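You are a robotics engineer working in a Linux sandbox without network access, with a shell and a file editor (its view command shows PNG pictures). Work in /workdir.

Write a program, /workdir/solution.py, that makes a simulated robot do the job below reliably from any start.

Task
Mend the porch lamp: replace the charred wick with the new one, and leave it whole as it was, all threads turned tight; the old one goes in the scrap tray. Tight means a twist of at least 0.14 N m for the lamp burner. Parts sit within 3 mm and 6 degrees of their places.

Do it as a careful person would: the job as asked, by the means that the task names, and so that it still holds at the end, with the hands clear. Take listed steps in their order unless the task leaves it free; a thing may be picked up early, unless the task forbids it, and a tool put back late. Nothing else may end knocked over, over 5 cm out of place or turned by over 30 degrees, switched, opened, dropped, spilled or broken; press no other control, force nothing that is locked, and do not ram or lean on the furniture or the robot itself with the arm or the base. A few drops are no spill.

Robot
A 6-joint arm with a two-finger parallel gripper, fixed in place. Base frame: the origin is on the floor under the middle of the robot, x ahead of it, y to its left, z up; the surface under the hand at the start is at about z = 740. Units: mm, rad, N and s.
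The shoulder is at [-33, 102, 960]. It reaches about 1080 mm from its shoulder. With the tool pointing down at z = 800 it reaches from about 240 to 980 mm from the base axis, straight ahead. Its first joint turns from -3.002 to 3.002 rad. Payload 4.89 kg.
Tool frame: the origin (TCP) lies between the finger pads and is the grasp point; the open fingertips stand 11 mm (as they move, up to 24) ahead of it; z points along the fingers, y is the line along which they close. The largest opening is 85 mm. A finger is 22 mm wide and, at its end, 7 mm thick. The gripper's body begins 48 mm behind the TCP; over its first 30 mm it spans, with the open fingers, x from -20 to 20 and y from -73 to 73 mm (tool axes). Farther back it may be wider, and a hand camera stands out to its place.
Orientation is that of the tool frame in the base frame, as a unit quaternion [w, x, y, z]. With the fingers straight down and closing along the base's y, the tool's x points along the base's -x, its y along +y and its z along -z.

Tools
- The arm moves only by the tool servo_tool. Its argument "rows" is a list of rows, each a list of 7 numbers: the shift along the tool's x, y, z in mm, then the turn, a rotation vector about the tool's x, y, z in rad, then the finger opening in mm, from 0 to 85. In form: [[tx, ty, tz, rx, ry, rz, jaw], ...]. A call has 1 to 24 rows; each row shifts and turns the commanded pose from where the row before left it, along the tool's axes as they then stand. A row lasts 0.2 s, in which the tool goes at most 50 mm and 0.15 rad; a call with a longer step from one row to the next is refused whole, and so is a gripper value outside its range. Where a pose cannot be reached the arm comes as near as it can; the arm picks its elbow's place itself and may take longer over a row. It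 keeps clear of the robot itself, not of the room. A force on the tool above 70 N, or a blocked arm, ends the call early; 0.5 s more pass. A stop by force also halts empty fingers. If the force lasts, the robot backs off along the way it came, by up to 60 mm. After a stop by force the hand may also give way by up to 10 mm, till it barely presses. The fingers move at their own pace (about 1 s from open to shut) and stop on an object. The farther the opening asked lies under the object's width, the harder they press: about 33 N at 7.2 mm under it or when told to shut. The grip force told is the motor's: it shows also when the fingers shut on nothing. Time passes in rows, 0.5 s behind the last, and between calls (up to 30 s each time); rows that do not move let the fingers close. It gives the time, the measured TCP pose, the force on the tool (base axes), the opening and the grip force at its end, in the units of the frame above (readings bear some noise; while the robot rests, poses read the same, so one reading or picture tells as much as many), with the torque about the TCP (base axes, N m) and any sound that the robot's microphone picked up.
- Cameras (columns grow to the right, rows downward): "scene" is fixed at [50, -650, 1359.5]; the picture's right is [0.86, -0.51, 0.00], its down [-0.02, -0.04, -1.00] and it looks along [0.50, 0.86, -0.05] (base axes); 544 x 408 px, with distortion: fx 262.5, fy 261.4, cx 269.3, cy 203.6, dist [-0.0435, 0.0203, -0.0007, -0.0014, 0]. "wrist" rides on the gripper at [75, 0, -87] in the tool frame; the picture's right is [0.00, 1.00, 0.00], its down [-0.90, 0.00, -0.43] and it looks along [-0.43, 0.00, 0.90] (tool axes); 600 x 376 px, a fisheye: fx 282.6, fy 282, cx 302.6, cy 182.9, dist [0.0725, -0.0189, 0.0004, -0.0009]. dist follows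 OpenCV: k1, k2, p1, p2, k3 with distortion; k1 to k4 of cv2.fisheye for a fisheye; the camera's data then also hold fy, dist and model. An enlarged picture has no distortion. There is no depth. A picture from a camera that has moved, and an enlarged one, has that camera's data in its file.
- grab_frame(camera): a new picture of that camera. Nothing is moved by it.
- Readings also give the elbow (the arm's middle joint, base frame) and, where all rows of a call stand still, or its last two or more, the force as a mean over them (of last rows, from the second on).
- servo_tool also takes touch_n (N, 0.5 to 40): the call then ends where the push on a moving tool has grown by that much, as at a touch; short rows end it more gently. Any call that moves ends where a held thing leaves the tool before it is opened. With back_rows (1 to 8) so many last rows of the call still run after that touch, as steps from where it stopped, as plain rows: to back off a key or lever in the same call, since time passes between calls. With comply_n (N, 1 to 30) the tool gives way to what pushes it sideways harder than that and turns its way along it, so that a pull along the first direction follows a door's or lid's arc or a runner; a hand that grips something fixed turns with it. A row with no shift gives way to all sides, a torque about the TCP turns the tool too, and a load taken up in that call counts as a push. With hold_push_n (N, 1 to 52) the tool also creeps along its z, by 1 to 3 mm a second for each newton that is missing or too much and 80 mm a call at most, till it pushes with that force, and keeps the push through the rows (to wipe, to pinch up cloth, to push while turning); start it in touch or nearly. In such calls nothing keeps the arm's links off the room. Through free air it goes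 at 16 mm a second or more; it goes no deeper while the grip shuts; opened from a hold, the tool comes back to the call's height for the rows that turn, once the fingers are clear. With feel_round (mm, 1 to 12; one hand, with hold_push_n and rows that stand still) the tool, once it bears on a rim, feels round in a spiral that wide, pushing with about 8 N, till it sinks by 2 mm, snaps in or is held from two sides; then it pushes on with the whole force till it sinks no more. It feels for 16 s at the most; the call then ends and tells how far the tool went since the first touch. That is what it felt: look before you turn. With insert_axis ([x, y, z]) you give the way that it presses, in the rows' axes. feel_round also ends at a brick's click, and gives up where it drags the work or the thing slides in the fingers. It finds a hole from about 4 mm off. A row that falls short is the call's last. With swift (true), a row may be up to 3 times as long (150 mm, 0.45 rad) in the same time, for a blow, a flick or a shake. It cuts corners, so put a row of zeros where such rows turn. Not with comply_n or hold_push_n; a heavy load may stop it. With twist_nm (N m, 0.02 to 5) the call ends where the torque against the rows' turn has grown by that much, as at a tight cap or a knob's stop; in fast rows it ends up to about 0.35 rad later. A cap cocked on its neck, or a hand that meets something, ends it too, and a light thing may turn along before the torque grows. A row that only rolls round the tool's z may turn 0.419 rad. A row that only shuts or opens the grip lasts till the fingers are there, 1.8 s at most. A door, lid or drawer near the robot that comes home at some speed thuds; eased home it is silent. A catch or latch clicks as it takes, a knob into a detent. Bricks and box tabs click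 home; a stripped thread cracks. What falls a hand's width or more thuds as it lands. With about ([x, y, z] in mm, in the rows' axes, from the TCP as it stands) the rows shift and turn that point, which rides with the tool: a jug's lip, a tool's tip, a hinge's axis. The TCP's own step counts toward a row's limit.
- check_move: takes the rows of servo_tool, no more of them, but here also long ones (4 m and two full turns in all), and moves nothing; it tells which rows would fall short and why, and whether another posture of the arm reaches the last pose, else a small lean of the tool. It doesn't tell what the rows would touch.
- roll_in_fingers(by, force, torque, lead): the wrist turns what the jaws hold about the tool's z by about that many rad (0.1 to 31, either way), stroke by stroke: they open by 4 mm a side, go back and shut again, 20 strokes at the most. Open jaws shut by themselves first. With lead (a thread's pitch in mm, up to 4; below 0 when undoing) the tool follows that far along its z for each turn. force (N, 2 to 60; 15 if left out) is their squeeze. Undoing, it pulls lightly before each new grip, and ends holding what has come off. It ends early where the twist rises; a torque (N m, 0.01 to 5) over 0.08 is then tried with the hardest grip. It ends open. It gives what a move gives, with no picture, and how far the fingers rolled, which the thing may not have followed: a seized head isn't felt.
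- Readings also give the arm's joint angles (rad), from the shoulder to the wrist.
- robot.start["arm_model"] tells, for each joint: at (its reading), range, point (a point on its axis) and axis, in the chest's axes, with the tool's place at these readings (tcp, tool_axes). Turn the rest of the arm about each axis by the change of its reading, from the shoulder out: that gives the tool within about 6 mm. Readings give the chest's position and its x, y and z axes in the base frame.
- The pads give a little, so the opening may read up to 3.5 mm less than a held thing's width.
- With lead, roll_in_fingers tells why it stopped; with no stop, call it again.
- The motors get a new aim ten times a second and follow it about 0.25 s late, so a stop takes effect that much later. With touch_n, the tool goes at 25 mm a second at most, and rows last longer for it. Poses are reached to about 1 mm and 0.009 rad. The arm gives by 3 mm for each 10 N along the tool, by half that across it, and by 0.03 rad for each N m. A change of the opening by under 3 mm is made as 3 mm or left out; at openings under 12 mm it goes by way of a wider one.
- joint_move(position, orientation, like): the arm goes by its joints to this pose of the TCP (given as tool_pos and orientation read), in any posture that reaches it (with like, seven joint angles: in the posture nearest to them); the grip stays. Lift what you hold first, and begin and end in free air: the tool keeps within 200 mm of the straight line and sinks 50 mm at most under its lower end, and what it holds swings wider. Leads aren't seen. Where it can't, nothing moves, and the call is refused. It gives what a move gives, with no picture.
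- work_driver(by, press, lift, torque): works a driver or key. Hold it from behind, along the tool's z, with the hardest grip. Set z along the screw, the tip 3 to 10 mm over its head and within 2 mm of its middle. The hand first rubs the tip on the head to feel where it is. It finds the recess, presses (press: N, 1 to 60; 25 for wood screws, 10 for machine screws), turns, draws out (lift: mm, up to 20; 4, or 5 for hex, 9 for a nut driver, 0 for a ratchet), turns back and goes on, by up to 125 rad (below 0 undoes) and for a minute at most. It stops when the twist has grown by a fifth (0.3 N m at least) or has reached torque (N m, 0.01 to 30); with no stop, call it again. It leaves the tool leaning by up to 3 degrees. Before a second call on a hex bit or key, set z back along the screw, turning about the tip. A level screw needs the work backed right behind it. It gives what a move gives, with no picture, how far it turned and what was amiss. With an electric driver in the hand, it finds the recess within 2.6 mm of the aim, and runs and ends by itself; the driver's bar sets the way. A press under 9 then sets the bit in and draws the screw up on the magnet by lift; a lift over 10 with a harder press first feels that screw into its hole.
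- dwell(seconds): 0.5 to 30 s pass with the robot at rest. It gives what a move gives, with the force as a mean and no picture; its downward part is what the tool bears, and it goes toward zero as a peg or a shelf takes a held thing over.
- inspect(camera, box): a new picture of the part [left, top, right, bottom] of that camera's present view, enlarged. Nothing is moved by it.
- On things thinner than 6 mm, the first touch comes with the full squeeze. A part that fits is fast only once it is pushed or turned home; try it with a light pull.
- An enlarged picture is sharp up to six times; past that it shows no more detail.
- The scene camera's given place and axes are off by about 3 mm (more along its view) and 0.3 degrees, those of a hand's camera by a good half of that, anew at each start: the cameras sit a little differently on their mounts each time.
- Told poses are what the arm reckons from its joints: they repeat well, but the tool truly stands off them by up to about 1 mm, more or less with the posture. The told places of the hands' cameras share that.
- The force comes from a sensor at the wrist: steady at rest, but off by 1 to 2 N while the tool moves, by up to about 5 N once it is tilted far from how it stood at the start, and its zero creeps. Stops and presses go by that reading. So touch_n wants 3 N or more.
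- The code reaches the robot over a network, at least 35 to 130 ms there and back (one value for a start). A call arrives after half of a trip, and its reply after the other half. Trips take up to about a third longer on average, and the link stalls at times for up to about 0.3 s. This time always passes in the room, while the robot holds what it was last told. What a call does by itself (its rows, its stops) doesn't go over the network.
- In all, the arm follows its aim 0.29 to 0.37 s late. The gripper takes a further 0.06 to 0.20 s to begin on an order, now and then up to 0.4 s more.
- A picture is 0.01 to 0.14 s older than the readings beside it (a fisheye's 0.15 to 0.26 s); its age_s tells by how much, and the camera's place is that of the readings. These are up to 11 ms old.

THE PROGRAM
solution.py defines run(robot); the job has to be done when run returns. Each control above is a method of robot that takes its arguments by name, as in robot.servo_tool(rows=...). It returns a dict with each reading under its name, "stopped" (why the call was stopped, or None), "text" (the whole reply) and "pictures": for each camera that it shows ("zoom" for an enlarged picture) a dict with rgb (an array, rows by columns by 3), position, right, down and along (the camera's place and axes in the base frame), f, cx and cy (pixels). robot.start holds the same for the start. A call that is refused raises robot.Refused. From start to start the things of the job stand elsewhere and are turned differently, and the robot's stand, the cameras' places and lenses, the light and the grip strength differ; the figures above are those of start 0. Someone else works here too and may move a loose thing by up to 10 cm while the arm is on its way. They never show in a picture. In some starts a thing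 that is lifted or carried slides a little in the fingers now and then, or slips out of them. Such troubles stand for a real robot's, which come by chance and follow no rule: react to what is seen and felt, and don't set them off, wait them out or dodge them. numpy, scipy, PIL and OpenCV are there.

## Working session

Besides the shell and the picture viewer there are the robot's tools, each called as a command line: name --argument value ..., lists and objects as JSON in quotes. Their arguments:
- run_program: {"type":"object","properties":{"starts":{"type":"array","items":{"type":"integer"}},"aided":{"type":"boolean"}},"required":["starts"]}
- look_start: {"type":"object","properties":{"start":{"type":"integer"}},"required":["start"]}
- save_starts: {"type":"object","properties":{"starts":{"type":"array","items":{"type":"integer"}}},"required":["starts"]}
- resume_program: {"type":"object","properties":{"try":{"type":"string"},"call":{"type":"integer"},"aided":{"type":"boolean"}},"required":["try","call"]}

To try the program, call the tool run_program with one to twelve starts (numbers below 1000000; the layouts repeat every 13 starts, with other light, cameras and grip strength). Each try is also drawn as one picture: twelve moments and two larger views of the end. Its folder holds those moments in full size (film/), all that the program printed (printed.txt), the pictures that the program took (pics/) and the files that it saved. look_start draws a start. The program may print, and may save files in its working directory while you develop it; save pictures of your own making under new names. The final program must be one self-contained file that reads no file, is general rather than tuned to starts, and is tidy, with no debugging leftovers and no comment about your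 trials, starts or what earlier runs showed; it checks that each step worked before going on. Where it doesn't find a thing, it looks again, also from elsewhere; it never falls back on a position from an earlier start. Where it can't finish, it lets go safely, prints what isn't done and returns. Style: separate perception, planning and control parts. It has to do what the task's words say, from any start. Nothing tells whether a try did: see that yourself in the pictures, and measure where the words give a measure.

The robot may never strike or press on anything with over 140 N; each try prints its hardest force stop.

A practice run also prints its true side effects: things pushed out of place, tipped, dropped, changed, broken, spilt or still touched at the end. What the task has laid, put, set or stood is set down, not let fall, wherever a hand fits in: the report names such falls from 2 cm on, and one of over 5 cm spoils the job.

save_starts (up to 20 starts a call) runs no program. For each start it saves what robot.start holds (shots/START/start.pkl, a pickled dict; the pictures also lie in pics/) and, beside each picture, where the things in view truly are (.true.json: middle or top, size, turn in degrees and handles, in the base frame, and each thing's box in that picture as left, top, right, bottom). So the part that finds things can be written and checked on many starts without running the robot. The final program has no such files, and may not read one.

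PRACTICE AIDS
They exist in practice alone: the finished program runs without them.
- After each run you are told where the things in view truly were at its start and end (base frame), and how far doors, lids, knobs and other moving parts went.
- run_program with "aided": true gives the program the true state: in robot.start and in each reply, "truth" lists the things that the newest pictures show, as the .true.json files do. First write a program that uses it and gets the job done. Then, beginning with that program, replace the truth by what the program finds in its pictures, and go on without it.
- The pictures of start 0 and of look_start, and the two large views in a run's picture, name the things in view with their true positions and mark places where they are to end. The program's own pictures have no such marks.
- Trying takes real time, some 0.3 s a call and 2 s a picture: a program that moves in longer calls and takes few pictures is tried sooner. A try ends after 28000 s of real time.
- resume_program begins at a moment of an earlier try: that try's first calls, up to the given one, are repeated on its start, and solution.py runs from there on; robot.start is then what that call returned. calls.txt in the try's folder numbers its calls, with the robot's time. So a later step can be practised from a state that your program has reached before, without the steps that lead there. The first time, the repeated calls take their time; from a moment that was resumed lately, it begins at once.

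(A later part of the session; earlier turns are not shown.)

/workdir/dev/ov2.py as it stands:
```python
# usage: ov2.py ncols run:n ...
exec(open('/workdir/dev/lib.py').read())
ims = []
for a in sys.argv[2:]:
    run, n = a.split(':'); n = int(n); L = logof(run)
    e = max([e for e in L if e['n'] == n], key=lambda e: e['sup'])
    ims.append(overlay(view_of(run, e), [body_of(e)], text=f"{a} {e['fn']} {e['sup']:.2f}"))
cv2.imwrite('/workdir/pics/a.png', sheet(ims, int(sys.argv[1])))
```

run_program --starts '[107,108,109,110,111,112,113,114]' --aided true

```text
start 107: the program ran to its end; ended at 652 s after 370 calls; force stops 0; side effects: none; picture: runs/025_start107/film.png
truly, at the start (base frame, mm): lamp font middle [664.0, 507.0, 798.0], turned 11.0 degrees; new wick middle [386.0, 732.0, 761.0], turned 93.0 degrees; glass chimney middle [664.0, 507.0, 920.0], turned 11.0 degrees; enamel shade middle [664.0, 507.0, 916.0], turned 11.0 degrees; lamp burner middle [664.0, 507.0, 841.0], turned 11.0 degrees; scrap tray inside top [734.0, 311.0, 744.0], turned -24.0 degrees
truly, at the end (base frame, mm): lamp font middle [665.0, 507.0, 798.0], turned 11.0 degrees; flame spreader middle [665.0, 506.0, 858.0], turned 11.0 degrees; glass chimney middle [665.0, 507.0, 920.0], turned 10.0 degrees; enamel shade middle [665.0, 508.0, 916.0], turned 12.0 degrees; lamp burner middle [665.0, 507.0, 841.0], turned -15.0 degrees; charred wick middle [737.0, 312.0, 765.0], turned -4.0 degrees; scrap tray inside top [734.0, 311.0, 744.0], turned -24.0 degrees
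truly, parts that move: cake box left side turns from 90 (shut) to 0 (open) degrees: 0 at the start, 0 to 0 on the way, 0 at the end; cake box left back ear turns from 90 (shut) to 0 (open) degrees: 0 at the start, 0 to 0 on the way, 0 at the end; cake box left lid wing turns from 90 (shut) to 0 (open) degrees: 0 at the start, 0 to 0 on the way, 0 at the end; cake box left front ear turns from 90 (shut) to 0 (open) degrees: -0 at the start, -0 to -0 on the way, -0 at the end
[370] The lamp is mended.

start 108: the program ran to its end; ended at 710 s after 410 calls; force stops 0; side effects: none; picture: runs/025_start108/film.png
truly, at the start (base frame, mm): lamp font middle [648.0, 569.0, 798.0], turned -60.0 degrees; new wick middle [418.0, 814.0, 751.0], turned 147.0 degrees; glass chimney middle [648.0, 569.0, 920.0], turned -60.0 degrees; enamel shade middle [648.0, 569.0, 916.0], turned -60.0 degrees; lamp burner middle [648.0, 569.0, 841.0], turned -60.0 degrees; scrap tray inside top [800.0, 381.0, 744.0], turned -47.0 degrees
truly, at the end (base frame, mm): lamp font middle [648.0, 568.0, 798.0], turned -60.0 degrees; flame spreader middle [648.0, 569.0, 858.0], turned -57.0 degrees; glass chimney middle [648.0, 567.0, 920.0], turned -60.0 degrees; enamel shade middle [648.0, 567.0, 916.0], turned -60.0 degrees; lamp burner middle [648.0, 568.0, 841.0], turned -84.0 degrees; charred wick middle [803.0, 381.0, 765.0], turned -76.0 degrees; scrap tray inside top [800.0, 381.0, 744.0], turned -47.0 degrees
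[410] The lamp is mended.

start 109: the program ran to its end; ended at 646 s after 380 calls; force stops 0; side effects: none; picture: runs/025_start109/film.png
truly, at the start (base frame, mm): lamp font middle [543.0, 533.0, 798.0], turned -105.0 degrees; new wick middle [462.0, 736.0, 770.0], turned 33.0 degrees; glass chimney middle [543.0, 533.0, 920.0], turned -105.0 degrees; enamel shade middle [543.0, 533.0, 916.0], turned -105.0 degrees; lamp burner middle [543.0, 533.0, 841.0], turned -105.0 degrees; scrap tray inside top [797.0, 316.0, 744.0], turned -33.0 degrees
truly, at the end (base frame, mm): lamp font middle [542.0, 533.0, 798.0], turned -104.0 degrees; flame spreader middle [542.0, 533.0, 858.0], turned -105.0 degrees; glass chimney middle [544.0, 533.0, 920.0], turned -105.0 degrees; enamel shade middle [543.0, 533.0, 916.0], turned -108.0 degrees; lamp burner middle [542.0, 533.0, 841.0], turned -122.0 degrees; charred wick middle [800.0, 318.0, 765.0], turned -127.0 degrees; scrap tray inside top [797.0, 316.0, 744.0], turned -33.0 degrees
truly, parts that move: cake box left lid wing turns from 90 (shut) to 0 (open) degrees: 0 at the start, 0 to 0 on the way, 0 at the end
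[350] LOST at [562.5, 351.9, 822.3] foot 741.9423088597133 dz [ -0.   0. -38.]
[351] Setback: the enamel shade slipped out of the fingers.
[380] The lamp is mended.

start 110: the program ran to its end; ended at 631 s after 372 calls; force stops 0; side effects: none; picture: runs/025_start110/film.png
truly, at the start (base frame, mm): lamp font middle [564.0, 606.0, 798.0], turned -59.0 degrees; new wick middle [341.0, 808.0, 770.0], turned -150.0 degrees; glass chimney middle [564.0, 606.0, 920.0], turned -59.0 degrees; enamel shade middle [564.0, 606.0, 916.0], turned -59.0 degrees; lamp burner middle [564.0, 606.0, 841.0], turned -59.0 degrees; scrap tray inside top [790.0, 467.0, 744.0], turned -53.0 degrees
truly, at the end (base frame, mm): lamp font middle [564.0, 606.0, 798.0], turned -60.0 degrees; flame spreader middle [563.0, 606.0, 858.0], turned -60.0 degrees; glass chimney middle [565.0, 607.0, 920.0], turned -58.0 degrees; enamel shade middle [565.0, 607.0, 916.0], turned -59.0 degrees; lamp burner middle [564.0, 606.0, 841.0], turned -79.0 degrees; charred wick middle [792.0, 468.0, 765.0], turned -77.0 degrees; scrap tray inside top [790.0, 467.0, 744.0], turned -53.0 degrees
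[372] The lamp is mended.

start 111: the program ran to its end; ended at 656 s after 376 calls; force stops 0; side effects: none; picture: runs/025_start111/film.png
truly, at the start (base frame, mm): lamp font middle [530.0, 578.0, 798.0], turned -51.0 degrees; new wick middle [373.0, 847.0, 770.0], turned -67.0 degrees; glass chimney middle [530.0, 578.0, 920.0], turned -51.0 degrees; enamel shade middle [530.0, 578.0, 916.0], turned -51.0 degrees; lamp burner middle [530.0, 578.0, 841.0], turned -51.0 degrees; scrap tray inside top [774.0, 477.0, 744.0], turned -15.0 degrees
truly, at the end (base frame, mm): lamp font middle [529.0, 578.0, 798.0], turned -52.0 degrees; flame spreader middle [529.0, 578.0, 858.0], turned -50.0 degrees; glass chimney middle [530.0, 579.0, 920.0], turned -51.0 degrees; enamel shade middle [530.0, 579.0, 916.0], turned -50.0 degrees; lamp burner middle [529.0, 578.0, 841.0], turned -78.0 degrees; charred wick middle [776.0, 479.0, 765.0], turned -68.0 degrees
[376] The lamp is mended.

start 112: the program ran to its end; ended at 1005 s after 533 calls; force stops 0; side effects: none; picture: runs/025_start112/film.png
truly, at the start (base frame, mm): lamp font middle [650.0, 555.0, 798.0], turned -42.0 degrees; new wick middle [528.0, 758.0, 761.0], turned -20.0 degrees; glass chimney middle [650.0, 555.0, 920.0], turned -42.0 degrees; enamel shade middle [650.0, 555.0, 916.0], turned -42.0 degrees; lamp burner middle [650.0, 555.0, 841.0], turned -42.0 degrees; scrap tray inside top [812.0, 424.0, 744.0], turned -43.0 degrees
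truly, at the end (base frame, mm): lamp font middle [650.0, 555.0, 798.0], turned -42.0 degrees; new wick middle [651.0, 555.0, 839.0], turned -35.0 degrees; flame spreader middle [488.0, 472.0, 760.0], turned -36.0 degrees; glass chimney middle [769.0, 243.0, 807.0], turned -66.0 degrees; enamel shade middle [639.0, 374.0, 764.0], turned -52.0 degrees; lamp burner middle [348.0, 513.0, 763.0], turned 171.0 degrees; charred wick middle [815.0, 425.0, 765.0], turned -56.0 degrees; scrap tray inside top [812.0, 424.0, 744.0], turned -43.0 degrees
[148] LOST at [650.2, 554.4, 930.1] foot 870.1171986162416 dz [ -0.   0. -16.]
[149] Setback: the burner slipped out of the fingers.
[246] LOST at [699.8, 113.5, 911.9] foot 780.2085641059725 dz [  -0.    0. -105.]
[247] Setback: the burner slipped out of the fingers.
[533] Not done: fit the burner; fit the flame spreader; fit the glass chimney; fit the enamel shade.

start 113: the program ran to its end; ended at 676 s after 385 calls; force stops 0; side effects: none; picture: runs/025_start113/film.png
truly, at the start (base frame, mm): lamp font middle [586.0, 656.0, 798.0], turned -34.0 degrees; new wick middle [498.0, 766.0, 770.0], turned 14.0 degrees; glass chimney middle [586.0, 656.0, 920.0], turned -34.0 degrees; enamel shade middle [586.0, 656.0, 916.0], turned -34.0 degrees; lamp burner middle [586.0, 656.0, 841.0], turned -34.0 degrees; scrap tray inside top [871.0, 432.0, 744.0], turned -57.0 degrees
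truly, at the end (base frame, mm): lamp font middle [585.0, 656.0, 798.0], turned -34.0 degrees; flame spreader middle [585.0, 657.0, 858.0], turned -33.0 degrees; glass chimney middle [585.0, 656.0, 920.0], turned -35.0 degrees; enamel shade middle [585.0, 656.0, 916.0], turned -37.0 degrees; lamp burner middle [585.0, 656.0, 841.0], turned -36.0 degrees; charred wick middle [875.0, 434.0, 765.0], turned -57.0 degrees; scrap tray inside top [871.0, 432.0, 744.0], turned -57.0 degrees
truly, parts that move: cake box left side turns from 90 (shut) to 0 (open) degrees: 0 at the start, 0 to 0 on the way, 0 at the end
[221] MOVED lamp burner ([746.0, 308.0, 762.0], 220) [730.0, 388.0, 763.0]
[222] MOVED lamp burner ([730.0, 388.0, 763.0], 221) [726.0, 404.0, 762.0]
[385] The lamp is mended.

start 114: the program ran to its end; ended at 645 s after 369 calls; force stops 0; side effects: none; picture: runs/025_start114/film.png
truly, at the start (base frame, mm): lamp font middle [615.0, 607.0, 798.0], turned -25.0 degrees; new wick middle [417.0, 811.0, 770.0], turned 22.0 degrees; glass chimney middle [615.0, 607.0, 920.0], turned -25.0 degrees; enamel shade middle [615.0, 607.0, 916.0], turned -25.0 degrees; lamp burner middle [615.0, 607.0, 841.0], turned -25.0 degrees; scrap tray inside top [822.0, 383.0, 744.0], turned -46.0 degrees
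truly, at the end (base frame, mm): lamp font middle [615.0, 606.0, 798.0], turned -26.0 degrees; flame spreader middle [615.0, 606.0, 858.0], turned -25.0 degrees; glass chimney middle [615.0, 606.0, 920.0], turned -25.0 degrees; enamel shade middle [615.0, 606.0, 916.0], turned -25.0 degrees; lamp burner middle [615.0, 606.0, 841.0], turned -46.0 degrees; charred wick middle [825.0, 382.0, 765.0], turned -46.0 degrees; scrap tray inside top [822.0, 383.0, 744.0], turned -46.0 degrees
[190] MOVED new wick ([417.0, 811.0, 770.0], 189) [424.0, 781.0, 770.0]
[369] The lamp is mended.
```

```bash
cd /workdir; awk '/^LOST at \[699/{f=1} f' runs/025_start112/log.txt | grep -v "n3 d\[0. 0. 0.\]" | cut -c1-175 | head -75
```

```text
LOST at [699.8, 113.5, 911.9] foot 780.2085641059725 dz [  -0.    0. -105.]
   246 t419 n7 d[  -0.     0.1 -105.2] r0.00 j36  -> [699.8, 113.5, 911.9] F[0.4, 0.5, 0.4] Mz-0.01 g36.0/0.0 stopped in row 6: the held thing left the tool; the commande
   247 t420 n2 d[0. 0. 0.] r0.00 j64  -> [699.8, 113.6, 912.2] F[0.44, 0.25, 0.0] Mz-0.02 g64.8/0.0 
Setback: the burner slipped out of the fingers.
# put_on burner
   248 t422 n4 d[ 0.9  0.3 90.9] r-0.00 j85  -> [699.3, 113.4, 821.0] F[0.5, 0.4, 0.5] Mz0.01 g84.7/0.2 
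   250 inspect [219, 109, 382, 272]
  * find_upright burner mid [681.67 107.97 766.53] foot_z 744.0 ax [0.001, 0.0, 1.0] sup 0.06 view 1.00 (0.1s)  TRUE [697.0, 51.0, 763.0] yaw -149.0 tilt 90
  * find_fallen burner mid [679.3   99.69 764.99] foot_z 765.1 ax [0.712, -0.703, -0.004] sup 0.24 view 0.78 (0.5s)  TRUE [697.0, 51.0, 763.0] yaw -149.0 tilt 90
   252 inspect [135, 26, 465, 356]
  * find_upright burner mid [695.16  51.84 766.41] foot_z 743.9 ax [-0.0, -0.001, 1.0] sup 0.21 view 0.90 (0.6s)  TRUE [697.0, 51.0, 763.0] yaw -149.0 tilt 90
  * find_fallen burner mid [702.2   76.62 764.46] foot_z 764.5 ax [0.735, -0.678, -0.001] sup 0.18 view 0.95 (1.5s)  TRUE [697.0, 51.0, 763.0] yaw -149.0 tilt 90
# search_table burner [698.97 113.66 762.5 ]
   253 t432 n16 d[  98.5  319.  -385.4] r-0.57 j85  -> [421.1, 338.7, 1195.7] F[-0.5, 0.0, 0.4] Mz-0.03 g84.7/0.0 
   255 grab_frame 
   257 inspect [47, 5, 137, 95]
  * find_upright burner mid [695.49  54.89 766.48] foot_z 744.0 ax [0.0, -0.0, 1.0] sup 0.22 view 1.00 (0.2s)  TRUE [697.0, 51.0, 763.0] yaw -149.0 tilt 90
  * find_fallen burner mid [696.81  53.01 763.88] foot_z 763.9 ax [0.516, -0.857, 0.0] sup 0.86 view 1.00 (1.7s)  TRUE [697.0, 51.0, 763.0] yaw -149.0 tilt 90
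   258 t441 n17 d[ -66.2 -369.   378.8] r0.66 j85  -> [697.3, 53.3, 823.7] F[0.1, -0.1, 0.7] Mz0.01 g84.7/0.1 
   260 inspect [218, 108, 380, 270]
  * find_upright burner mid [701.06  52.83 762.37] foot_z 739.9 ax [-0.0, 0.001, 1.0] sup 0.18 view 1.00 (0.2s)  TRUE [697.0, 51.0, 763.0] yaw -149.0 tilt 90
  * find_fallen burner mid [696.56  51.11 762.73] foot_z 762.7 ax [0.515, -0.857, 0.001] sup 0.91 view 1.00 (0.8s)  TRUE [697.0, 51.0, 763.0] yaw -149.0 tilt 90
# turn_over burner
# pick burner
   261 t446 n10 d[-2.3 -3.3 13.9] r1.11 j68  -> [698.1, 49.7, 810.8] F[0.5, 0.3, 0.5] Mz0.0 g68.9/0.0 
   262 t449 n12 d[-0.1 -0.2 47.6] r-0.00 j68 {'touch_n': 6.0} -> [698.8, 49.3, 763.3] F[0.7, 0.0, 0.6] Mz0.02 g68.9/0.1 
   263 t451 n2 d[0. 0. 0.] r0.00 j36  -> [698.8, 49.3, 763.3] F[0.35, -0.43, 0.65] Mz0.02 g48.5/30.5 
   264 t454 n11 d[ -0.2   1.  -42.2] r0.00 j36 {'touch_n': 9.0} -> [698.8, 50.0, 804.2] F[0.5, 0.1, -0.9] Mz-0.02 g48.5/31.0 
   266 inspect [187, 141, 413, 367]
  * find_in_hand burner mid [697.52  52.41 803.86] foot_z 804.0 ax [0.519, -0.855, -0.004] sup 0.99 view 0.65 (0.0s) tool [25.23  0.04  0.34] moved [ 0.02  0.02 -0.34] swing 0
# set_down [348.93 512.98 740.  ] 
   267 t457 n2 d[ 0.   0.  -9.4] r0.00 j36  -> [698.9, 50.0, 814.2] F[0.9, 0.1, -0.6] Mz-0.01 g48.5/30.5 
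   268 t461 n18 d[ 513.  -241.8   -1.4] r0.70 j36  -> [348.7, 510.9, 815.0] F[0.7, -0.2, -0.5] Mz0.0 g48.5/30.6 
   270 inspect [186, 141, 413, 368]
  * find_in_hand burner mid [349.22 513.51 814.57] foot_z 814.5 ax [-0.154, -0.988, 0.003] sup 0.98 view 0.64 (0.0s) tool [25.23 -0.21  0.33] moved [-0.07 -0.03 -0.02] swing 0
   271 t464 n2 d[-0.2  0.2  0.1] r0.00 j36  -> [348.9, 510.8, 815.0] F[0.9, -0.3, -0.7] Mz0.0 g48.5/30.8 
   272 t468 n15 d[ 0.2  0.  45. ] r0.00 j36 {'touch_n': 4.0} -> [348.6, 510.7, 770.0] F[0.8, 0.0, 0.0] Mz0.02 g48.5/30.7 
   273 t470 n18 d[ 0.1  0.  17. ] r0.00 j36 {'touch_n': 3.5} -> [348.8, 510.5, 763.2] F[0.8, 0.5, 1.0] Mz0.0 g48.5/30.7 stopped in row 11: the force on the tool changed by as 
   274 t472 n2 d[0. 0. 0.] r0.00 j64  -> [348.8, 510.6, 763.2] F[0.6, 0.31, 0.88] Mz0.01 g64.8/0.0 
   275 t474 n4 d[ -0.2  -0.  -52. ] r0.00 j64  -> [348.7, 510.6, 814.8] F[0.5, -0.3, -0.6] Mz-0.02 g64.8/0.0 
# put_on burner
   276 t479 n23 d[ 0.5  1.9 -8.2] r-2.79 j85  -> [349.0, 513.1, 823.6] F[0.3, -0.1, -0.1] Mz-0.01 g84.7/0.0 
   278 inspect [219, 109, 380, 270]
  * find_upright burner mid [348.48 512.74 766.43] foot_z 743.9 ax [-0.001, -0.0, 1.0] sup 0.20 view 1.00 (0.1s)  TRUE [349.0, 513.0, 763.0] yaw 171.0 tilt 90
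  * find_fallen burner mid [348.91 513.29 763.18] foot_z 763.2 ax [0.154, 0.988, 0.001] sup 0.97 view 1.00 (0.6s)  TRUE [349.0, 513.0, 763.0] yaw 171.0 tilt 90
# turn_over burner
# pick burner
   279 t482 n4 d[-2.5  0.8 12.7] r-0.36 j68  -> [348.9, 515.9, 811.4] F[0.6, -0.1, 0.5] Mz0.0 g68.9/0.1 
   280 t486 n12 d[ 0.1 -0.1 47.7] r0.00 j68 {'touch_n': 6.0} -> [348.9, 515.8, 763.0] F[0.7, 0.1, 0.6] Mz0.01 g68.9/0.0 
   281 t487 n2 d[0. 0. 0.] r0.00 j36  -> [348.9, 515.8, 763.1] F[0.81, 0.0, 1.0] Mz0.01 g48.5/30.4 
   282 t490 n11 d[ -0.    0.4 -41.1] r0.00 j36 {'touch_n': 9.0} -> [348.7, 515.6, 803.9] F[0.7, 0.0, -0.8] Mz-0.02 g48.5/30.5 
   284 inspect [186, 142, 413, 369]
  * find_in_hand burner mid [348.16 513.4  804.19] foot_z 804.2 ax [0.154, 0.988, 0.001] sup 0.98 view 0.63 (0.0s) tool [24.88  0.18 -0.18] moved [-0.21  0.19 -0.18] swing 0.0
# set_down [348.93 512.98 740.  ] 
   285 t497 n24 d[ 0.3 -3.3 -9.6] r3.02 j36  -> [347.9, 510.3, 813.7] F[0.6, 0.1, -1.1] Mz-0.01 g48.5/30.8 
   286 t498 n2 d[-0.2 -0.  -0.4] r0.13 j36  -> [347.9, 510.4, 813.4] F[0.6, 0.5, -0.7] Mz0.0 g48.5/30.9 
   288 inspect [187, 143, 414, 369]
  * find_in_hand burner mid [348.29 513.14 812.94] foot_z 812.4 ax [-0.159, -0.987, 0.025] sup 0.98 view 0.64 (0.0s) tool [25.27 -0.19  0.87] moved [ 0.39 -0.38  1.01] swing 0
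   289 t501 n2 d[-0.3  0.4 -0.7] r-0.00 j36  -> [348.8, 509.4, 814.7] F[0.6, 0.4, -1.2] Mz0.0 g48.5/30.5 
   290 t505 n15 d[-0.8  0.  45. ] r0.00 j36 {'touch_n': 4.0} -> [348.5, 509.8, 769.8] F[1.0, -0.1, -0.8] Mz0.02 g48.5/30.3 
   291 t508 n18 d[-0.3  0.  17. ] r0.00 j36 {'touch_n': 3.5} -> [348.7, 509.6, 763.9] F[0.8, 0.3, 0.5] Mz0.02 g48.5/30.7 stopped in row 10: the force on the tool changed by as
   292 t509 n2 d[0. 0. 0.] r0.00 j64  -> [348.6, 509.6, 763.9] F[0.67, 0.23, 0.47] Mz0.02 g64.8/0.1 
   293 t511 n4 d[  1.   -0.  -52.2] r0.00 j64  -> [348.5, 509.2, 816.2] F[0.8, 0.1, 0.0] Mz0.0 g64.8/0.1 
# put_on burner
   294 t516 n23 d[ 0.5  1.8 -7.8] r-2.79 j85  -> [349.5, 511.8, 824.5] F[0.7, 0.4, -0.3] Mz0.0 g85.2/0.1 
   296 inspect [221, 110, 382, 270]
  * find_upright burner mid [346.93 514.08 762.52] foot_z 740.0 ax [0.001, -0.001, 1.0] sup 0.18 view 1.00 (0.1s)  TRUE [347.0, 513.0, 763.0] yaw -9.0 tilt 90
  * find_fallen burner mid [347.08 513.03 763.33] foot_z 763.3 ax [0.162, 0.987, 0.001] sup 0.93 view 1.00 (0.5s)  TRUE [347.0, 513.0, 763.0] yaw -9.0 tilt 90
# turn_over burner
# pick burner
   297 t520 n4 d[-2.4  2.9 13.4] r-0.35 j68  -> [347.5, 515.4, 811.2] F[0.4, 0.5, 0.1] Mz0.03 g68.4/0.1 
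   298 t523 n12 d[-0.   0.  47.5] r-0.00 j68 {'touch_n': 6.0} -> [347.7, 515.5, 763.4] F[0.3, 0.2, 0.6] Mz0.01 g68.4/0.1 
   299 t524 n2 d[0. 0. 0.] r0.00 j36  -> [347.7, 515.5, 763.5] F[0.17, 0.26, 0.6] Mz0.01 g48.5/30.7 
   300 t527 n11 d[ -0.   -0.2 -41.2] r0.00 j36 {'touch_n': 9.0} -> [347.6, 515.3, 803.7] F[0.4, 0.2, -1.5] Mz-0.02 g48.5/30.8 
   302 inspect [186, 142, 413, 368]
```

```bash
cd /workdir; grep -n "find_fallen burner" runs/024_start0/log.txt | cut -c1-60; grep -B2 "find_fallen burner" runs/024_start0/log.txt | grep inspect; python3 dev/ov2.py 3 025_start112:260 025_start112:278 025_start112:257
```

```text
279:  * find_fallen burner mid [ 75.99 623.34 763.88] foot_z
283:  * find_fallen burner mid [ 71.5  629.83 763.24] foot_z
288:  * find_fallen burner mid [ 71.27 630.16 763.09] foot_z
446:  * find_fallen burner mid [ 71.17 630.07 762.93] foot_z
475:  * find_fallen burner mid [668.53 206.33 763.15] foot_z
   201 inspect [217, 112, 376, 271]
   203 inspect [132, 27, 462, 357]
   206 inspect [218, 110, 375, 267]
   314 inspect [219, 110, 376, 267]
   335 inspect [218, 110, 375, 267]
```

View /workdir/pics/a.png

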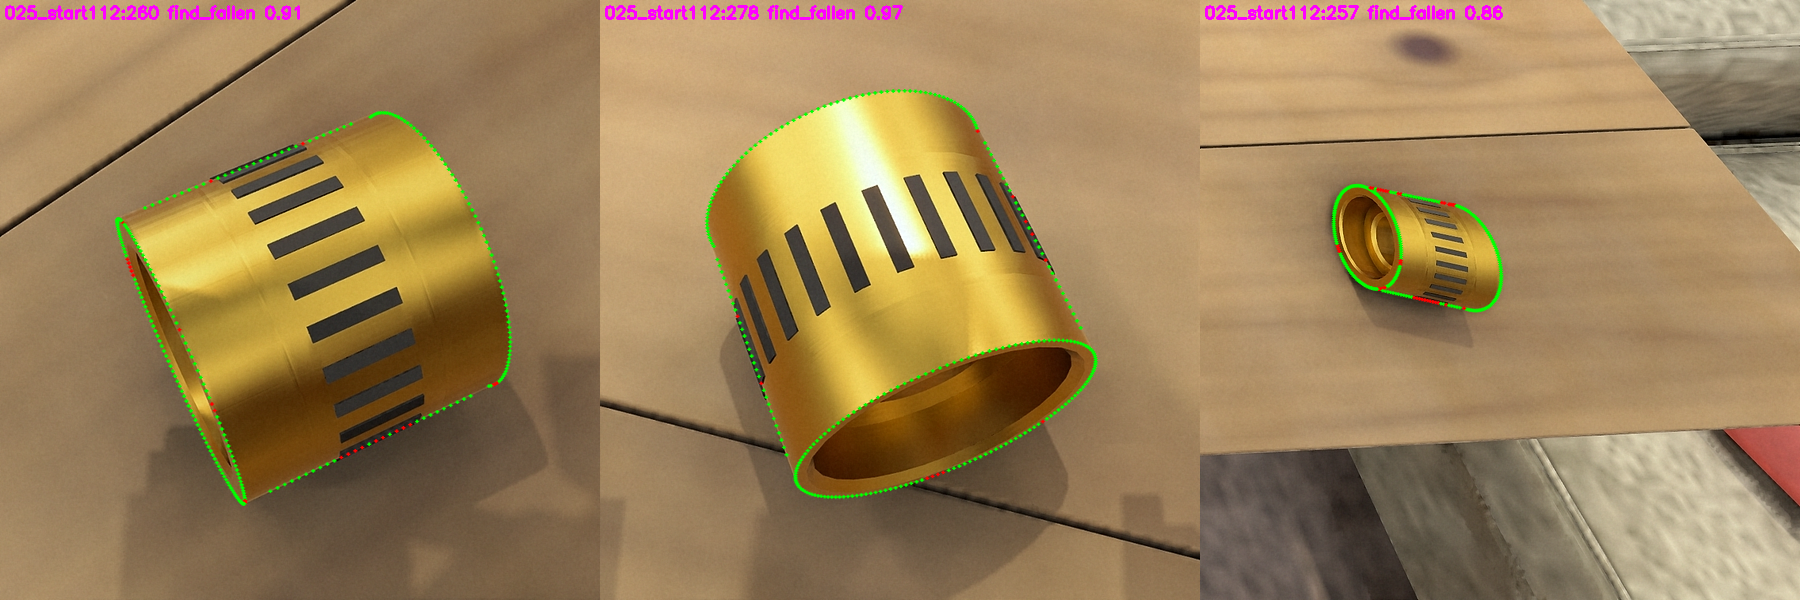

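```bash
cd /workdir && wc -l src/*.py && cat src/10_shapes.py src/25_survey.py
```

```text
  309 src/10_shapes.py
  226 src/20_percept.py
  152 src/25_survey.py
  222 src/30_plan.py
  163 src/40_control.py
  469 src/50_job.py
 1541 total
"""Mend the porch lamp: take it apart, change the wick and put it together again.

Sections: shapes, perception, planning, control, and the job that ties them together.
Lengths are in mm and angles in rad, in the robot's base frame unless said otherwise.
"""
from dataclasses import dataclass, replace

import cv2
import numpy as np
from scipy import ndimage
from scipy.spatial.transform import Rotation

TABLE_Z = 740.0
UP = np.array([0.0, 0.0, 1.0])


class Trouble(Exception):
    """A step did not work."""


class Slipped(Trouble):
    """A part has left the fingers."""

    def __init__(self, body):
        super().__init__(f"the {body.part.name} slipped out of the fingers")
        self.body = body


def unit(v):
    v = np.asarray(v, float)
    return v / np.linalg.norm(v, axis=-1, keepdims=True)


def turn(rotvec):
    return Rotation.from_rotvec(rotvec).as_matrix()


def turn_between(a, b):
    """The shortest rotation that takes the direction a to the direction b."""
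    normal = np.cross(a, b)
    sine = np.linalg.norm(normal)
    return turn(normal * np.arctan2(sine, a @ b) / max(sine, 1e-9))


def level(heading):
    """The level direction with this heading."""
    return np.array([np.cos(heading), np.sin(heading), 0.0])


def at_height(point, z):
    return np.array([point[0], point[1], z], float)


def apart(a, b):
    """The distance of two points as seen from above."""
    return float(np.hypot(a[0] - b[0], a[1] - b[1]))


def cylindrical(offsets, axis):
    """How far along an axis, and how far off it."""
    along = offsets @ axis
    return along, np.sqrt(np.maximum((offsets * offsets).sum(axis=-1) - along ** 2, 0))


def wrap(angle):
    return (angle + np.pi) % (2 * np.pi) - np.pi


# ======================================================================================
# Shapes: every part of the lamp is a solid of revolution
# ======================================================================================

class Part:
    """A turned part. Points of its outline are (radius, height above its foot)."""

    CELL = 0.25

    def __init__(self, name, outer, inner, rings, bends=(), clarity=1.0, tilts=(),
                 seat=0.0, width=0.0, grip=0.0, squeeze=0.0):
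        self.name = name
        self.outer = np.array(outer, float)    # the outer wall, from the foot up
        self.inner = np.array(inner, float)    # the inner wall, likewise
        self.rings = rings                     # the creases that show as edges
        self.bends = bends                     # rounded corners, which show only as a skyline
        self.clarity = clarity                 # how well its edges show
        self.tilts = np.radians(tilts)         # at which it can rest, other than upright
        self.seat = seat                       # its foot above the table, in the whole lamp
        self.width = width                     # between the pads
        self.grip = grip                       # the TCP above its foot while it is held
        self.squeeze = squeeze                 # how far under its width the jaws are driven
        self.radius, self.height = self.outer.max(axis=0)
        cells = np.round(np.array(outer + inner[::-1]) / self.CELL).astype(np.int32) + [0, 1]
        section = np.zeros(cells.max(axis=0)[::-1] + 3, np.uint8)
        cv2.fillPoly(section, [cells], 1)
        self.section = cv2.erode(section, np.ones((3, 3), np.uint8)).astype(bool)

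    def contains(self, offsets, axis):
        """Which of these offsets from the foot lie in its wall?"""
        height, radius = cylindrical(offsets, axis)
        row = np.clip(height / self.CELL + 1.5, 0, self.section.shape[0] - 1).astype(int)
        column = np.clip(radius / self.CELL + 0.5, 0, self.section.shape[1] - 1).astype(int)
        return self.section[row, column]

    def encloses(self, offsets, axis):
        """Which of them lie within its outer wall?"""
        height, radius = cylindrical(offsets, axis)
        return radius < np.interp(height, self.outer[:, 1], self.outer[:, 0], 0.0, 0.0) - 0.2


FONT = Part("font",
            outer=[(61.8, 0), (61.8, 6), (30, 10), (30, 20), (46, 30), (52, 48), (43, 69),
                   (18.4, 78), (18.4, 89), (7.5, 89), (7.5, 116)],
            inner=[(0, 0), (0, 80), (4.9, 80), (4.9, 116)],
            rings=[(7.5, 116), (4.9, 116), (18.4, 89), (13.65, 89), (18.4, 78.2)])
WICK_WALL = dict(outer=[(11.42, 0), (11.42, 41.8)], inner=[(9.6, 0), (8.27, 1.4), (8.27, 41.8)],
                 rings=[(11.42, 41.8), (8.27, 41.8), (11.42, 0), (9.6, 0)], tilts=(90, 180),
                 seat=78.2, width=21.1, grip=42.0, squeeze=6.0)
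OLD_WICK = Part("charred wick", **WICK_WALL)
NEW_WICK = Part("new wick", **WICK_WALL)
BURNER = Part("burner", outer=[(24.33, 0), (24.33, 45)],
              inner=[(19, 0), (19, 14), (12.35, 14), (12.35, 34.1), (21, 34.1), (21, 43.5),
                     (22.49, 45)],
              rings=[(24.33, 45), (22.49, 45), (12.35, 34.1), (24.33, 0)], tilts=(90, 180),
              seat=78.0, width=46.3, grip=42.0, squeeze=10.0)
SPREADER = Part("flame spreader",
                outer=[(3.0, 0), (4.25, 1.5), (4.25, 18), (7.4, 18), (7.4, 26), (13.4, 26),
                       (13.4, 38.6), (12.2, 40)],
                inner=[(0, 0), (0, 40)],
                rings=[(13.4, 26), (7.4, 18), (4.25, 1.5)], bends=[(13.35, 39.05)],
                tilts=(69.5, 90, 180),
                seat=98.0, width=26.5, grip=51.0, squeeze=10.0)
CHIMNEY = Part("glass chimney",
               outer=[(20.1, 0), (20.1, 18), (27.7, 37), (27.7, 54), (17.1, 74), (16.45, 135)],
               inner=[(17.9, 0), (17.9, 18), (25.4, 37), (25.4, 54), (14.9, 74), (14.18, 135)],
               rings=[(16.45, 135), (14.18, 135), (20.1, 0)], bends=[(27.7, 37), (27.7, 54)],
               clarity=0.85, tilts=(97.9,),
               seat=112.0, width=33.0, grip=120.0, squeeze=6.0)
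SHADE = Part("enamel shade", outer=[(61.77, 2.2), (23.43, 29.6), (23.43, 48.2)],
             inner=[(59, 0), (19.6, 28), (19.6, 48.2)],
             rings=[(23.43, 48.2), (19.6, 48.2), (23.43, 29.6), (61.77, 2.2)],
             seat=151.5, width=46.3, grip=53.0, squeeze=10.0)
STACK = (BURNER, SPREADER, CHIMNEY, SHADE)    # what sits above the wick, from the bottom up
THREAD_PITCH = 3.0
TRAY_INSIDE = (116.0, 86.0)
TRAY_FLOOR = 4.0
BOARD_HEIGHT = 9.0


@dataclass(frozen=True, eq=False)
class Body:
    """A part at a place: the middle of its foot and the way that its axis points."""

    part: Part
    foot: np.ndarray
    axis: np.ndarray = None

    def __post_init__(self):
        if self.axis is None:
            object.__setattr__(self, "axis", UP)

    @staticmethod
    def resting(part, point, tilt=0.0, heading=0.0):
        """The part at rest with its middle over a point, on a surface as high as that point."""
        body = Body(part, point, np.cos(tilt) * UP + np.sin(tilt) * level(heading))
        return body.shifted(point - at_height(body.middle, body.lowest))

    def at(self, height):
        return self.foot + height * self.axis

    @property
    def middle(self):
        return self.at(self.part.height / 2)

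    @property
    def top(self):
        return self.at(self.part.height)

    @property
    def upright(self):
        return self.axis[2] > 0.9

    @property
    def lying(self):
        return abs(self.axis[2]) <= 0.9

    @property
    def lowest(self):
        return self.foot[2] + (self.part.outer @ [-np.hypot(*self.axis[:2]), self.axis[2]]).min()

    @property
    def highest(self):
        return self.foot[2] + (self.part.outer @ [np.hypot(*self.axis[:2]), self.axis[2]]).max()

    @property
    def spread(self):
        """Its radius about its middle, as seen from above."""
        return np.hypot(self.part.radius, np.hypot(*self.axis[:2]) * self.part.height / 2)

    def shifted(self, step):
        return replace(self, foot=self.foot + step)

    def turned(self, rotation, pivot):
        return Body(self.part, pivot + rotation @ (self.foot - pivot), rotation @ self.axis)

    def reversed(self):
        return Body(self.part, self.top, -self.axis)

    def hides(self, points, eye):
        """Which points does this body cover, as seen from the eye?"""
        rays = unit(eye - points)
        bound = np.hypot(self.part.radius, self.part.height / 2)
        along = ((self.middle - points) * rays).sum(axis=1)
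        hidden = np.linalg.norm(points + along[:, None] * rays - self.middle, axis=1) < bound
        steps = np.maximum(along[hidden, None] - bound, 1.0) + np.arange(0, 2 * bound, 0.8)
        path = (points[hidden] - self.foot)[:, None] + steps[..., None] * rays[hidden, None]
        hidden[hidden] = self.part.contains(path, self.axis).any(axis=1)
        return hidden

    def outline(self, eye, spacing):
        """Points and directions of the creases and silhouettes that face the eye."""
        to_eye = eye - self.foot
        eye_height = to_eye @ self.axis
        across = to_eye - eye_height * self.axis + 1e-6
        near = unit(across)
        side = np.cross(self.axis, near)
        points, tangents = [], []
        for radius, height in (*self.part.rings, *self.part.bends):
            count = int(np.clip(2 * np.pi * radius / spacing, 12, 180 / spacing))
            angle = np.linspace(0, 2 * np.pi, count, endpoint=False)[:, None]
            out = np.cos(angle) * near + np.sin(angle) * side
            ring = self.at(height) + radius * out
            if (radius, height) in self.part.bends:
                behind = ring - self.foot + 4 * unit(ring - eye)
                skyline = ~self.part.encloses(behind, self.axis)
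                ring, out = ring[skyline], out[skyline]
            points.append(ring)
            tangents.append(np.cross(self.axis, out))
        for (r0, h0), (r1, h1) in zip(self.part.outer, self.part.outer[1:]):
            if h1 - h0 < 6 or self.part is FONT and h0 < 78:
                continue
            cosine = (r0 + (r1 - r0) / (h1 - h0) * (eye_height - h0)) / np.linalg.norm(across)
            if abs(cosine) > 0.95:
                continue
            share = np.linspace(0.1, 0.9, max(2, int((h1 - h0) / spacing / 1.5)))[:, None]
            for sign in (-1, 1):
                out = cosine * near + sign * np.sqrt(1 - cosine ** 2) * side
                low, high = self.at(h0) + r0 * out, self.at(h1) + r1 * out
                points.append(low + share * (high - low))
                tangents.append(np.tile(unit(high - low), (len(share), 1)))
        points, tangents = np.vstack(points), np.vstack(tangents)
        seen = ~self.hides(points, eye)
        return points[seen], tangents[seen]


@dataclass(frozen=True, eq=False)
class Hand:
    """The gripper at a pose, as a few boxes."""

    pos: np.ndarray
    rot: np.ndarray
    gap: float

    CAMERA = np.array([75.0, 0.0, -87.0])

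    @property
    def tip(self):
        """How far the fingertips stand ahead of the TCP; they advance as they close."""
        return np.sqrt(57.0 ** 2 - (self.gap / 2 - 6) ** 2) - 32.8

    @property
    def pinch(self):
        """The middle of the pads' hold."""
        return self.pos + (self.tip - 10) * self.rot[:, 2]

    def off_centre(self, body):
        """How far a held body seems to be from the middle of the jaws."""
        return (body.at((self.pinch - body.foot) @ body.axis) - self.pos) @ self.rot[:, 1]

    def bite(self, body):
        """How far the axis of a held body reaches in between the pads."""
        spine = (np.linspace(body.foot, body.top, 100) - self.pos) @ self.rot
        return (self.tip - spine[abs(spine[:, 0]) < 11, 2]).max(initial=0.0)

    @property
    def lowest(self):
        return self.pos[2] + self.rot[2, 2] * self.tip - abs(self.rot[2, :2]) @ [11, self.gap / 2 + 7]

    def spheres(self):
        """Centres and radii of balls round the fingers, the knuckles, the palm and the camera."""
        balls = [((0, 0, -95), 48), (self.CAMERA, 35)]
        for side in (-1, 1):
            balls += [((0, side * (self.gap / 2 + 7), self.tip - 13), 14), ((0, side * 52, -35), 26)]
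        return [(self.pos + self.rot @ centre, radius) for centre, radius in balls]

    def boxes(self):
        half, tip = self.gap / 2, self.tip
        boxes = [((-21, -45, -140), (21, 45, -48))]
        for x, (y0, y1), (z0, z1) in ((11.5, (half - 0.3, half + 18), (tip - 39, tip + 0.5)),
                                      (20, (min(half, 10 + 0.35 * half), 73), (-60, tip - 37))):
            boxes += [((-x, y0, z0), (x, y1, z1)), ((-x, -y1, z0), (x, -y0, z1))]
        return np.array(boxes, float)

    def hides(self, points, eye):
        start = (eye - self.pos) @ self.rot
        rays = (points - eye) @ self.rot + 1e-9
        crossings = (self.boxes()[:, :, None, :] - start) / rays
        enter, leave = crossings.min(axis=1).max(axis=2), crossings.max(axis=1).min(axis=2)
        return ((enter < leave) & (enter < 1) & (leave > 0)).any(axis=0)



def find_fallen(view, part, near, half, blockers=()):
    """Look for a part that lies on its side or stands on its head, within half of a point."""
    step = max(1.0, part.height / 60)
    point = at_height(near, TABLE_Z)
    headings = np.linspace(0, 2 * np.pi, int(part.height), endpoint=False)
    guesses = [Body.resting(part, point, tilt, heading) for tilt in part.tilts
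               for heading in (headings if tilt < 3 else [0.0])]
    return best_match(view, guesses, grid(*np.eye(3)[:2], half, step), step,
                      (20, 20, 1, 0.01, 0.01, 0.5), blockers, tries=6)


def foot_first(view, wick):
    """The wick the right way round: its foot is the end whose bore is chamfered."""
    if (view.eye - wick.middle) @ wick.axis > 0:
        wick = wick.reversed()
    first = unit(np.cross(wick.axis, view.eye - wick.foot))
    second = np.cross(wick.axis, first)
    angle = np.linspace(0, 2 * np.pi, 72, endpoint=False)[:, None]
    out = np.cos(angle) * first + np.sin(angle) * second
    shares = []
    for radius, height in wick.part.inner[0], wick.part.inner[-1]:
        pixels, normals = view.normals(wick.foot + radius * out, np.cross(wick.axis, out))
        shares.append(view.edges_near(pixels, normals, 0.25 * view.scale(wick.foot))[1].mean())
    return wick if shares[0] > 0.7 * shares[1] else wick.reversed()


def find_loose(view, part, near, half, blockers=()):
    """Look for a part off the lamp: on the table, in the tray or on the board, any way up."""
    best = find_upright(view, Body(part, at_height(near, TABLE_Z)), half, blockers,
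                        (0.0, TRAY_FLOOR, BOARD_HEIGHT))
    if best.score < SURE:    # it may lean on the edge of something
        best = surest(best, refit(view, best.body, (20, 20, 5, 0.1, 0.1, 0.004), blockers, slack=3))
    if best.score < 0.8 and len(part.tilts):
        best = surest(best, find_fallen(view, part, near, min(half, 36), blockers))
    return replace(best, body=foot_first(view, best.body)) if part is NEW_WICK else best


def find_shade(view, foot, half):
    """Look for the shade on the whole lamp, without trusting the camera's place."""
    shade, chimney = (Body(part, at_height(foot, TABLE_Z + part.seat)) for part in (SHADE, CHIMNEY))
    return find_upright(view, shade, half, [chimney], rises=(-5.0, 0.0, 5.0), give=10.0)


def find_mount_error(views, tops, height):
    """The camera's shift on its mount, from views all round one point of a known height."""
    slopes = np.vstack([np.column_stack([np.eye(3)[:, :2], -view.hand.rot]) for view in views])
    values = np.hstack([top - view.hand.rot @ view.mount_error - height * UP
                        for view, top in zip(views, tops)])
    solution = np.linalg.lstsq(slopes, values, rcond=None)[0]
    if abs(slopes @ solution - values).max() > 2.5:
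        raise Trouble("the views of the lamp do not agree")
    return solution[2:]


def rays_to_height(view, pixels, z):
    """Where the rays through these pixels meet a level plane."""
    picture = view.picture
    focal = [picture["f"], picture.get("fy", picture["f"])]
    bent = (pixels - [picture["cx"], picture["cy"]]) / focal
    if picture.get("model") == "fisheye":
        bent = cv2.fisheye.undistortPoints(bent[:, None], np.eye(3), picture["dist"])[:, 0]
    rays = np.column_stack([bent, np.ones(len(bent))]) @ view.axes
    return view.eye + rays * ((z - view.eye[2]) / np.minimum(rays[:, 2], -0.05))[:, None]


def shade_leads(view):
    """Places where a blue patch could be the lamp's shade, the likeliest first."""
    red, green, blue = cv2.GaussianBlur(view.rgb, (0, 0), 1.5).transpose(2, 0, 1)
    patches, count = ndimage.label((blue > 1.25 * red + 8) & (blue > green))
    leads = []
    for index in range(1, count + 1):
        pixels = np.argwhere(patches == index)[:, ::-1].astype(float)
        if len(pixels) > 150:
            points = rays_to_height(view, pixels, TABLE_Z + SHADE.seat + 8)
            centre, radius = cv2.minEnclosingCircle(points[:, :2].astype(np.float32))
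            leads.append((abs(np.log(radius / SHADE.radius)), at_height(centre, TABLE_Z)))
    return [centre for misfit, centre in sorted(leads, key=lambda lead: lead[0]) if misfit < 0.5]


@dataclass(frozen=True, eq=False)
class Patch:
    """Something on the table that is not wood, as the rectangle round it."""

    centre: np.ndarray
    length: float
    breadth: float
    heading: float      # of its length
    filled: float       # the share of the rectangle that it covers


class TableMap:
    """A view redrawn as from straight above, with the bare wood marked."""

    CELL = 2.5

    def __init__(self, view, centre, half, blockers=()):
        ticks = np.arange(-half, half, self.CELL)
        self.points = at_height(centre, TABLE_Z + 10) + np.stack(
            np.meshgrid(ticks, ticks, [0.0], indexing="ij"), axis=-1)[:, :, 0]
        seen = view.shows(self.points.reshape(-1, 3), blockers).reshape(self.points.shape[:2])
        self.seen = ndimage.binary_erosion(seen, iterations=2)
        rgb = view.colours(self.points)
        _, green, blue = rgb.transpose(2, 0, 1)
        tint = (green - blue) / (green + blue + 10)
        woody = self.seen & (tint > 0.07) & (tint < 0.3)
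        if not woody.any():
            raise Trouble("no table in view")
        tint /= np.median(tint[woody])
        self.wood = self.seen & (tint > 0.55) & (tint < 1.6)
        self.pale = self.seen & (tint < 0.45)
        around = cv2.medianBlur(rgb.astype(np.uint8), 51) + 10.0
        contrast = abs(np.log((rgb + 10) / around)).max(axis=2)
        self.odd = self.seen & ndimage.binary_closing((contrast > 0.17) | ~self.wood)
        self.bright = self.pale & (blue > 1.15 * np.median(blue[woody]))

    def patches(self, mask):
        """The patches of this mask that lie on the wood."""
        labels, count = ndimage.label(ndimage.binary_fill_holes(
            ndimage.binary_opening(mask, iterations=2)))
        found = []
        for index in range(1, count + 1):
            patch = labels == index
            around = ndimage.binary_dilation(patch, iterations=6) & ~patch & self.seen
            if around.any() and self.wood[around].mean() > 0.45:
                centre, sides, angle = cv2.minAreaRect(self.points[patch][:, :2].astype(np.float32))
                sides = np.array(sides) + self.CELL
                found.append(Patch(at_height(centre, TABLE_Z), sides.max(), sides.min(),
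                                   np.radians(angle) + sides.argmax() * np.pi / 2,
                                   patch.sum() * self.CELL ** 2 / sides.prod()))
        return found

    def room(self):
        """For each cell, how far the bare wood round it reaches. Knots and seams are wood."""
        labels, count = ndimage.label(ndimage.binary_opening(~self.wood, iterations=2))
        index = np.arange(count + 1)
        large = ndimage.sum(labels > 0, labels, index) * self.CELL ** 2 > 1500
        bright = ndimage.mean(self.bright, labels, index) > 0.2
        bare = np.pad(~(large | bright)[labels], 1)
        return ndimage.distance_transform_edt(bare)[1:-1, 1:-1] * self.CELL

    def part_leads(self, part):
        """Places where something of this part's colour and size stands or lies."""
        size = np.hypot(2 * part.radius, part.height)
        mask = self.pale if part in (NEW_WICK, CHIMNEY, SHADE) else self.odd
        return [patch.centre for patch in self.patches(mask)
                if 0.3 * part.width < patch.breadth and 0.25 * size < patch.length < 2 * size]

    def tray_leads(self):
        return [patch for patch in sorted(self.patches(self.pale), key=lambda patch: -patch.filled)
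                if 80 < patch.breadth < 150 and 110 < patch.length < 190 and patch.filled > 0.7]
```

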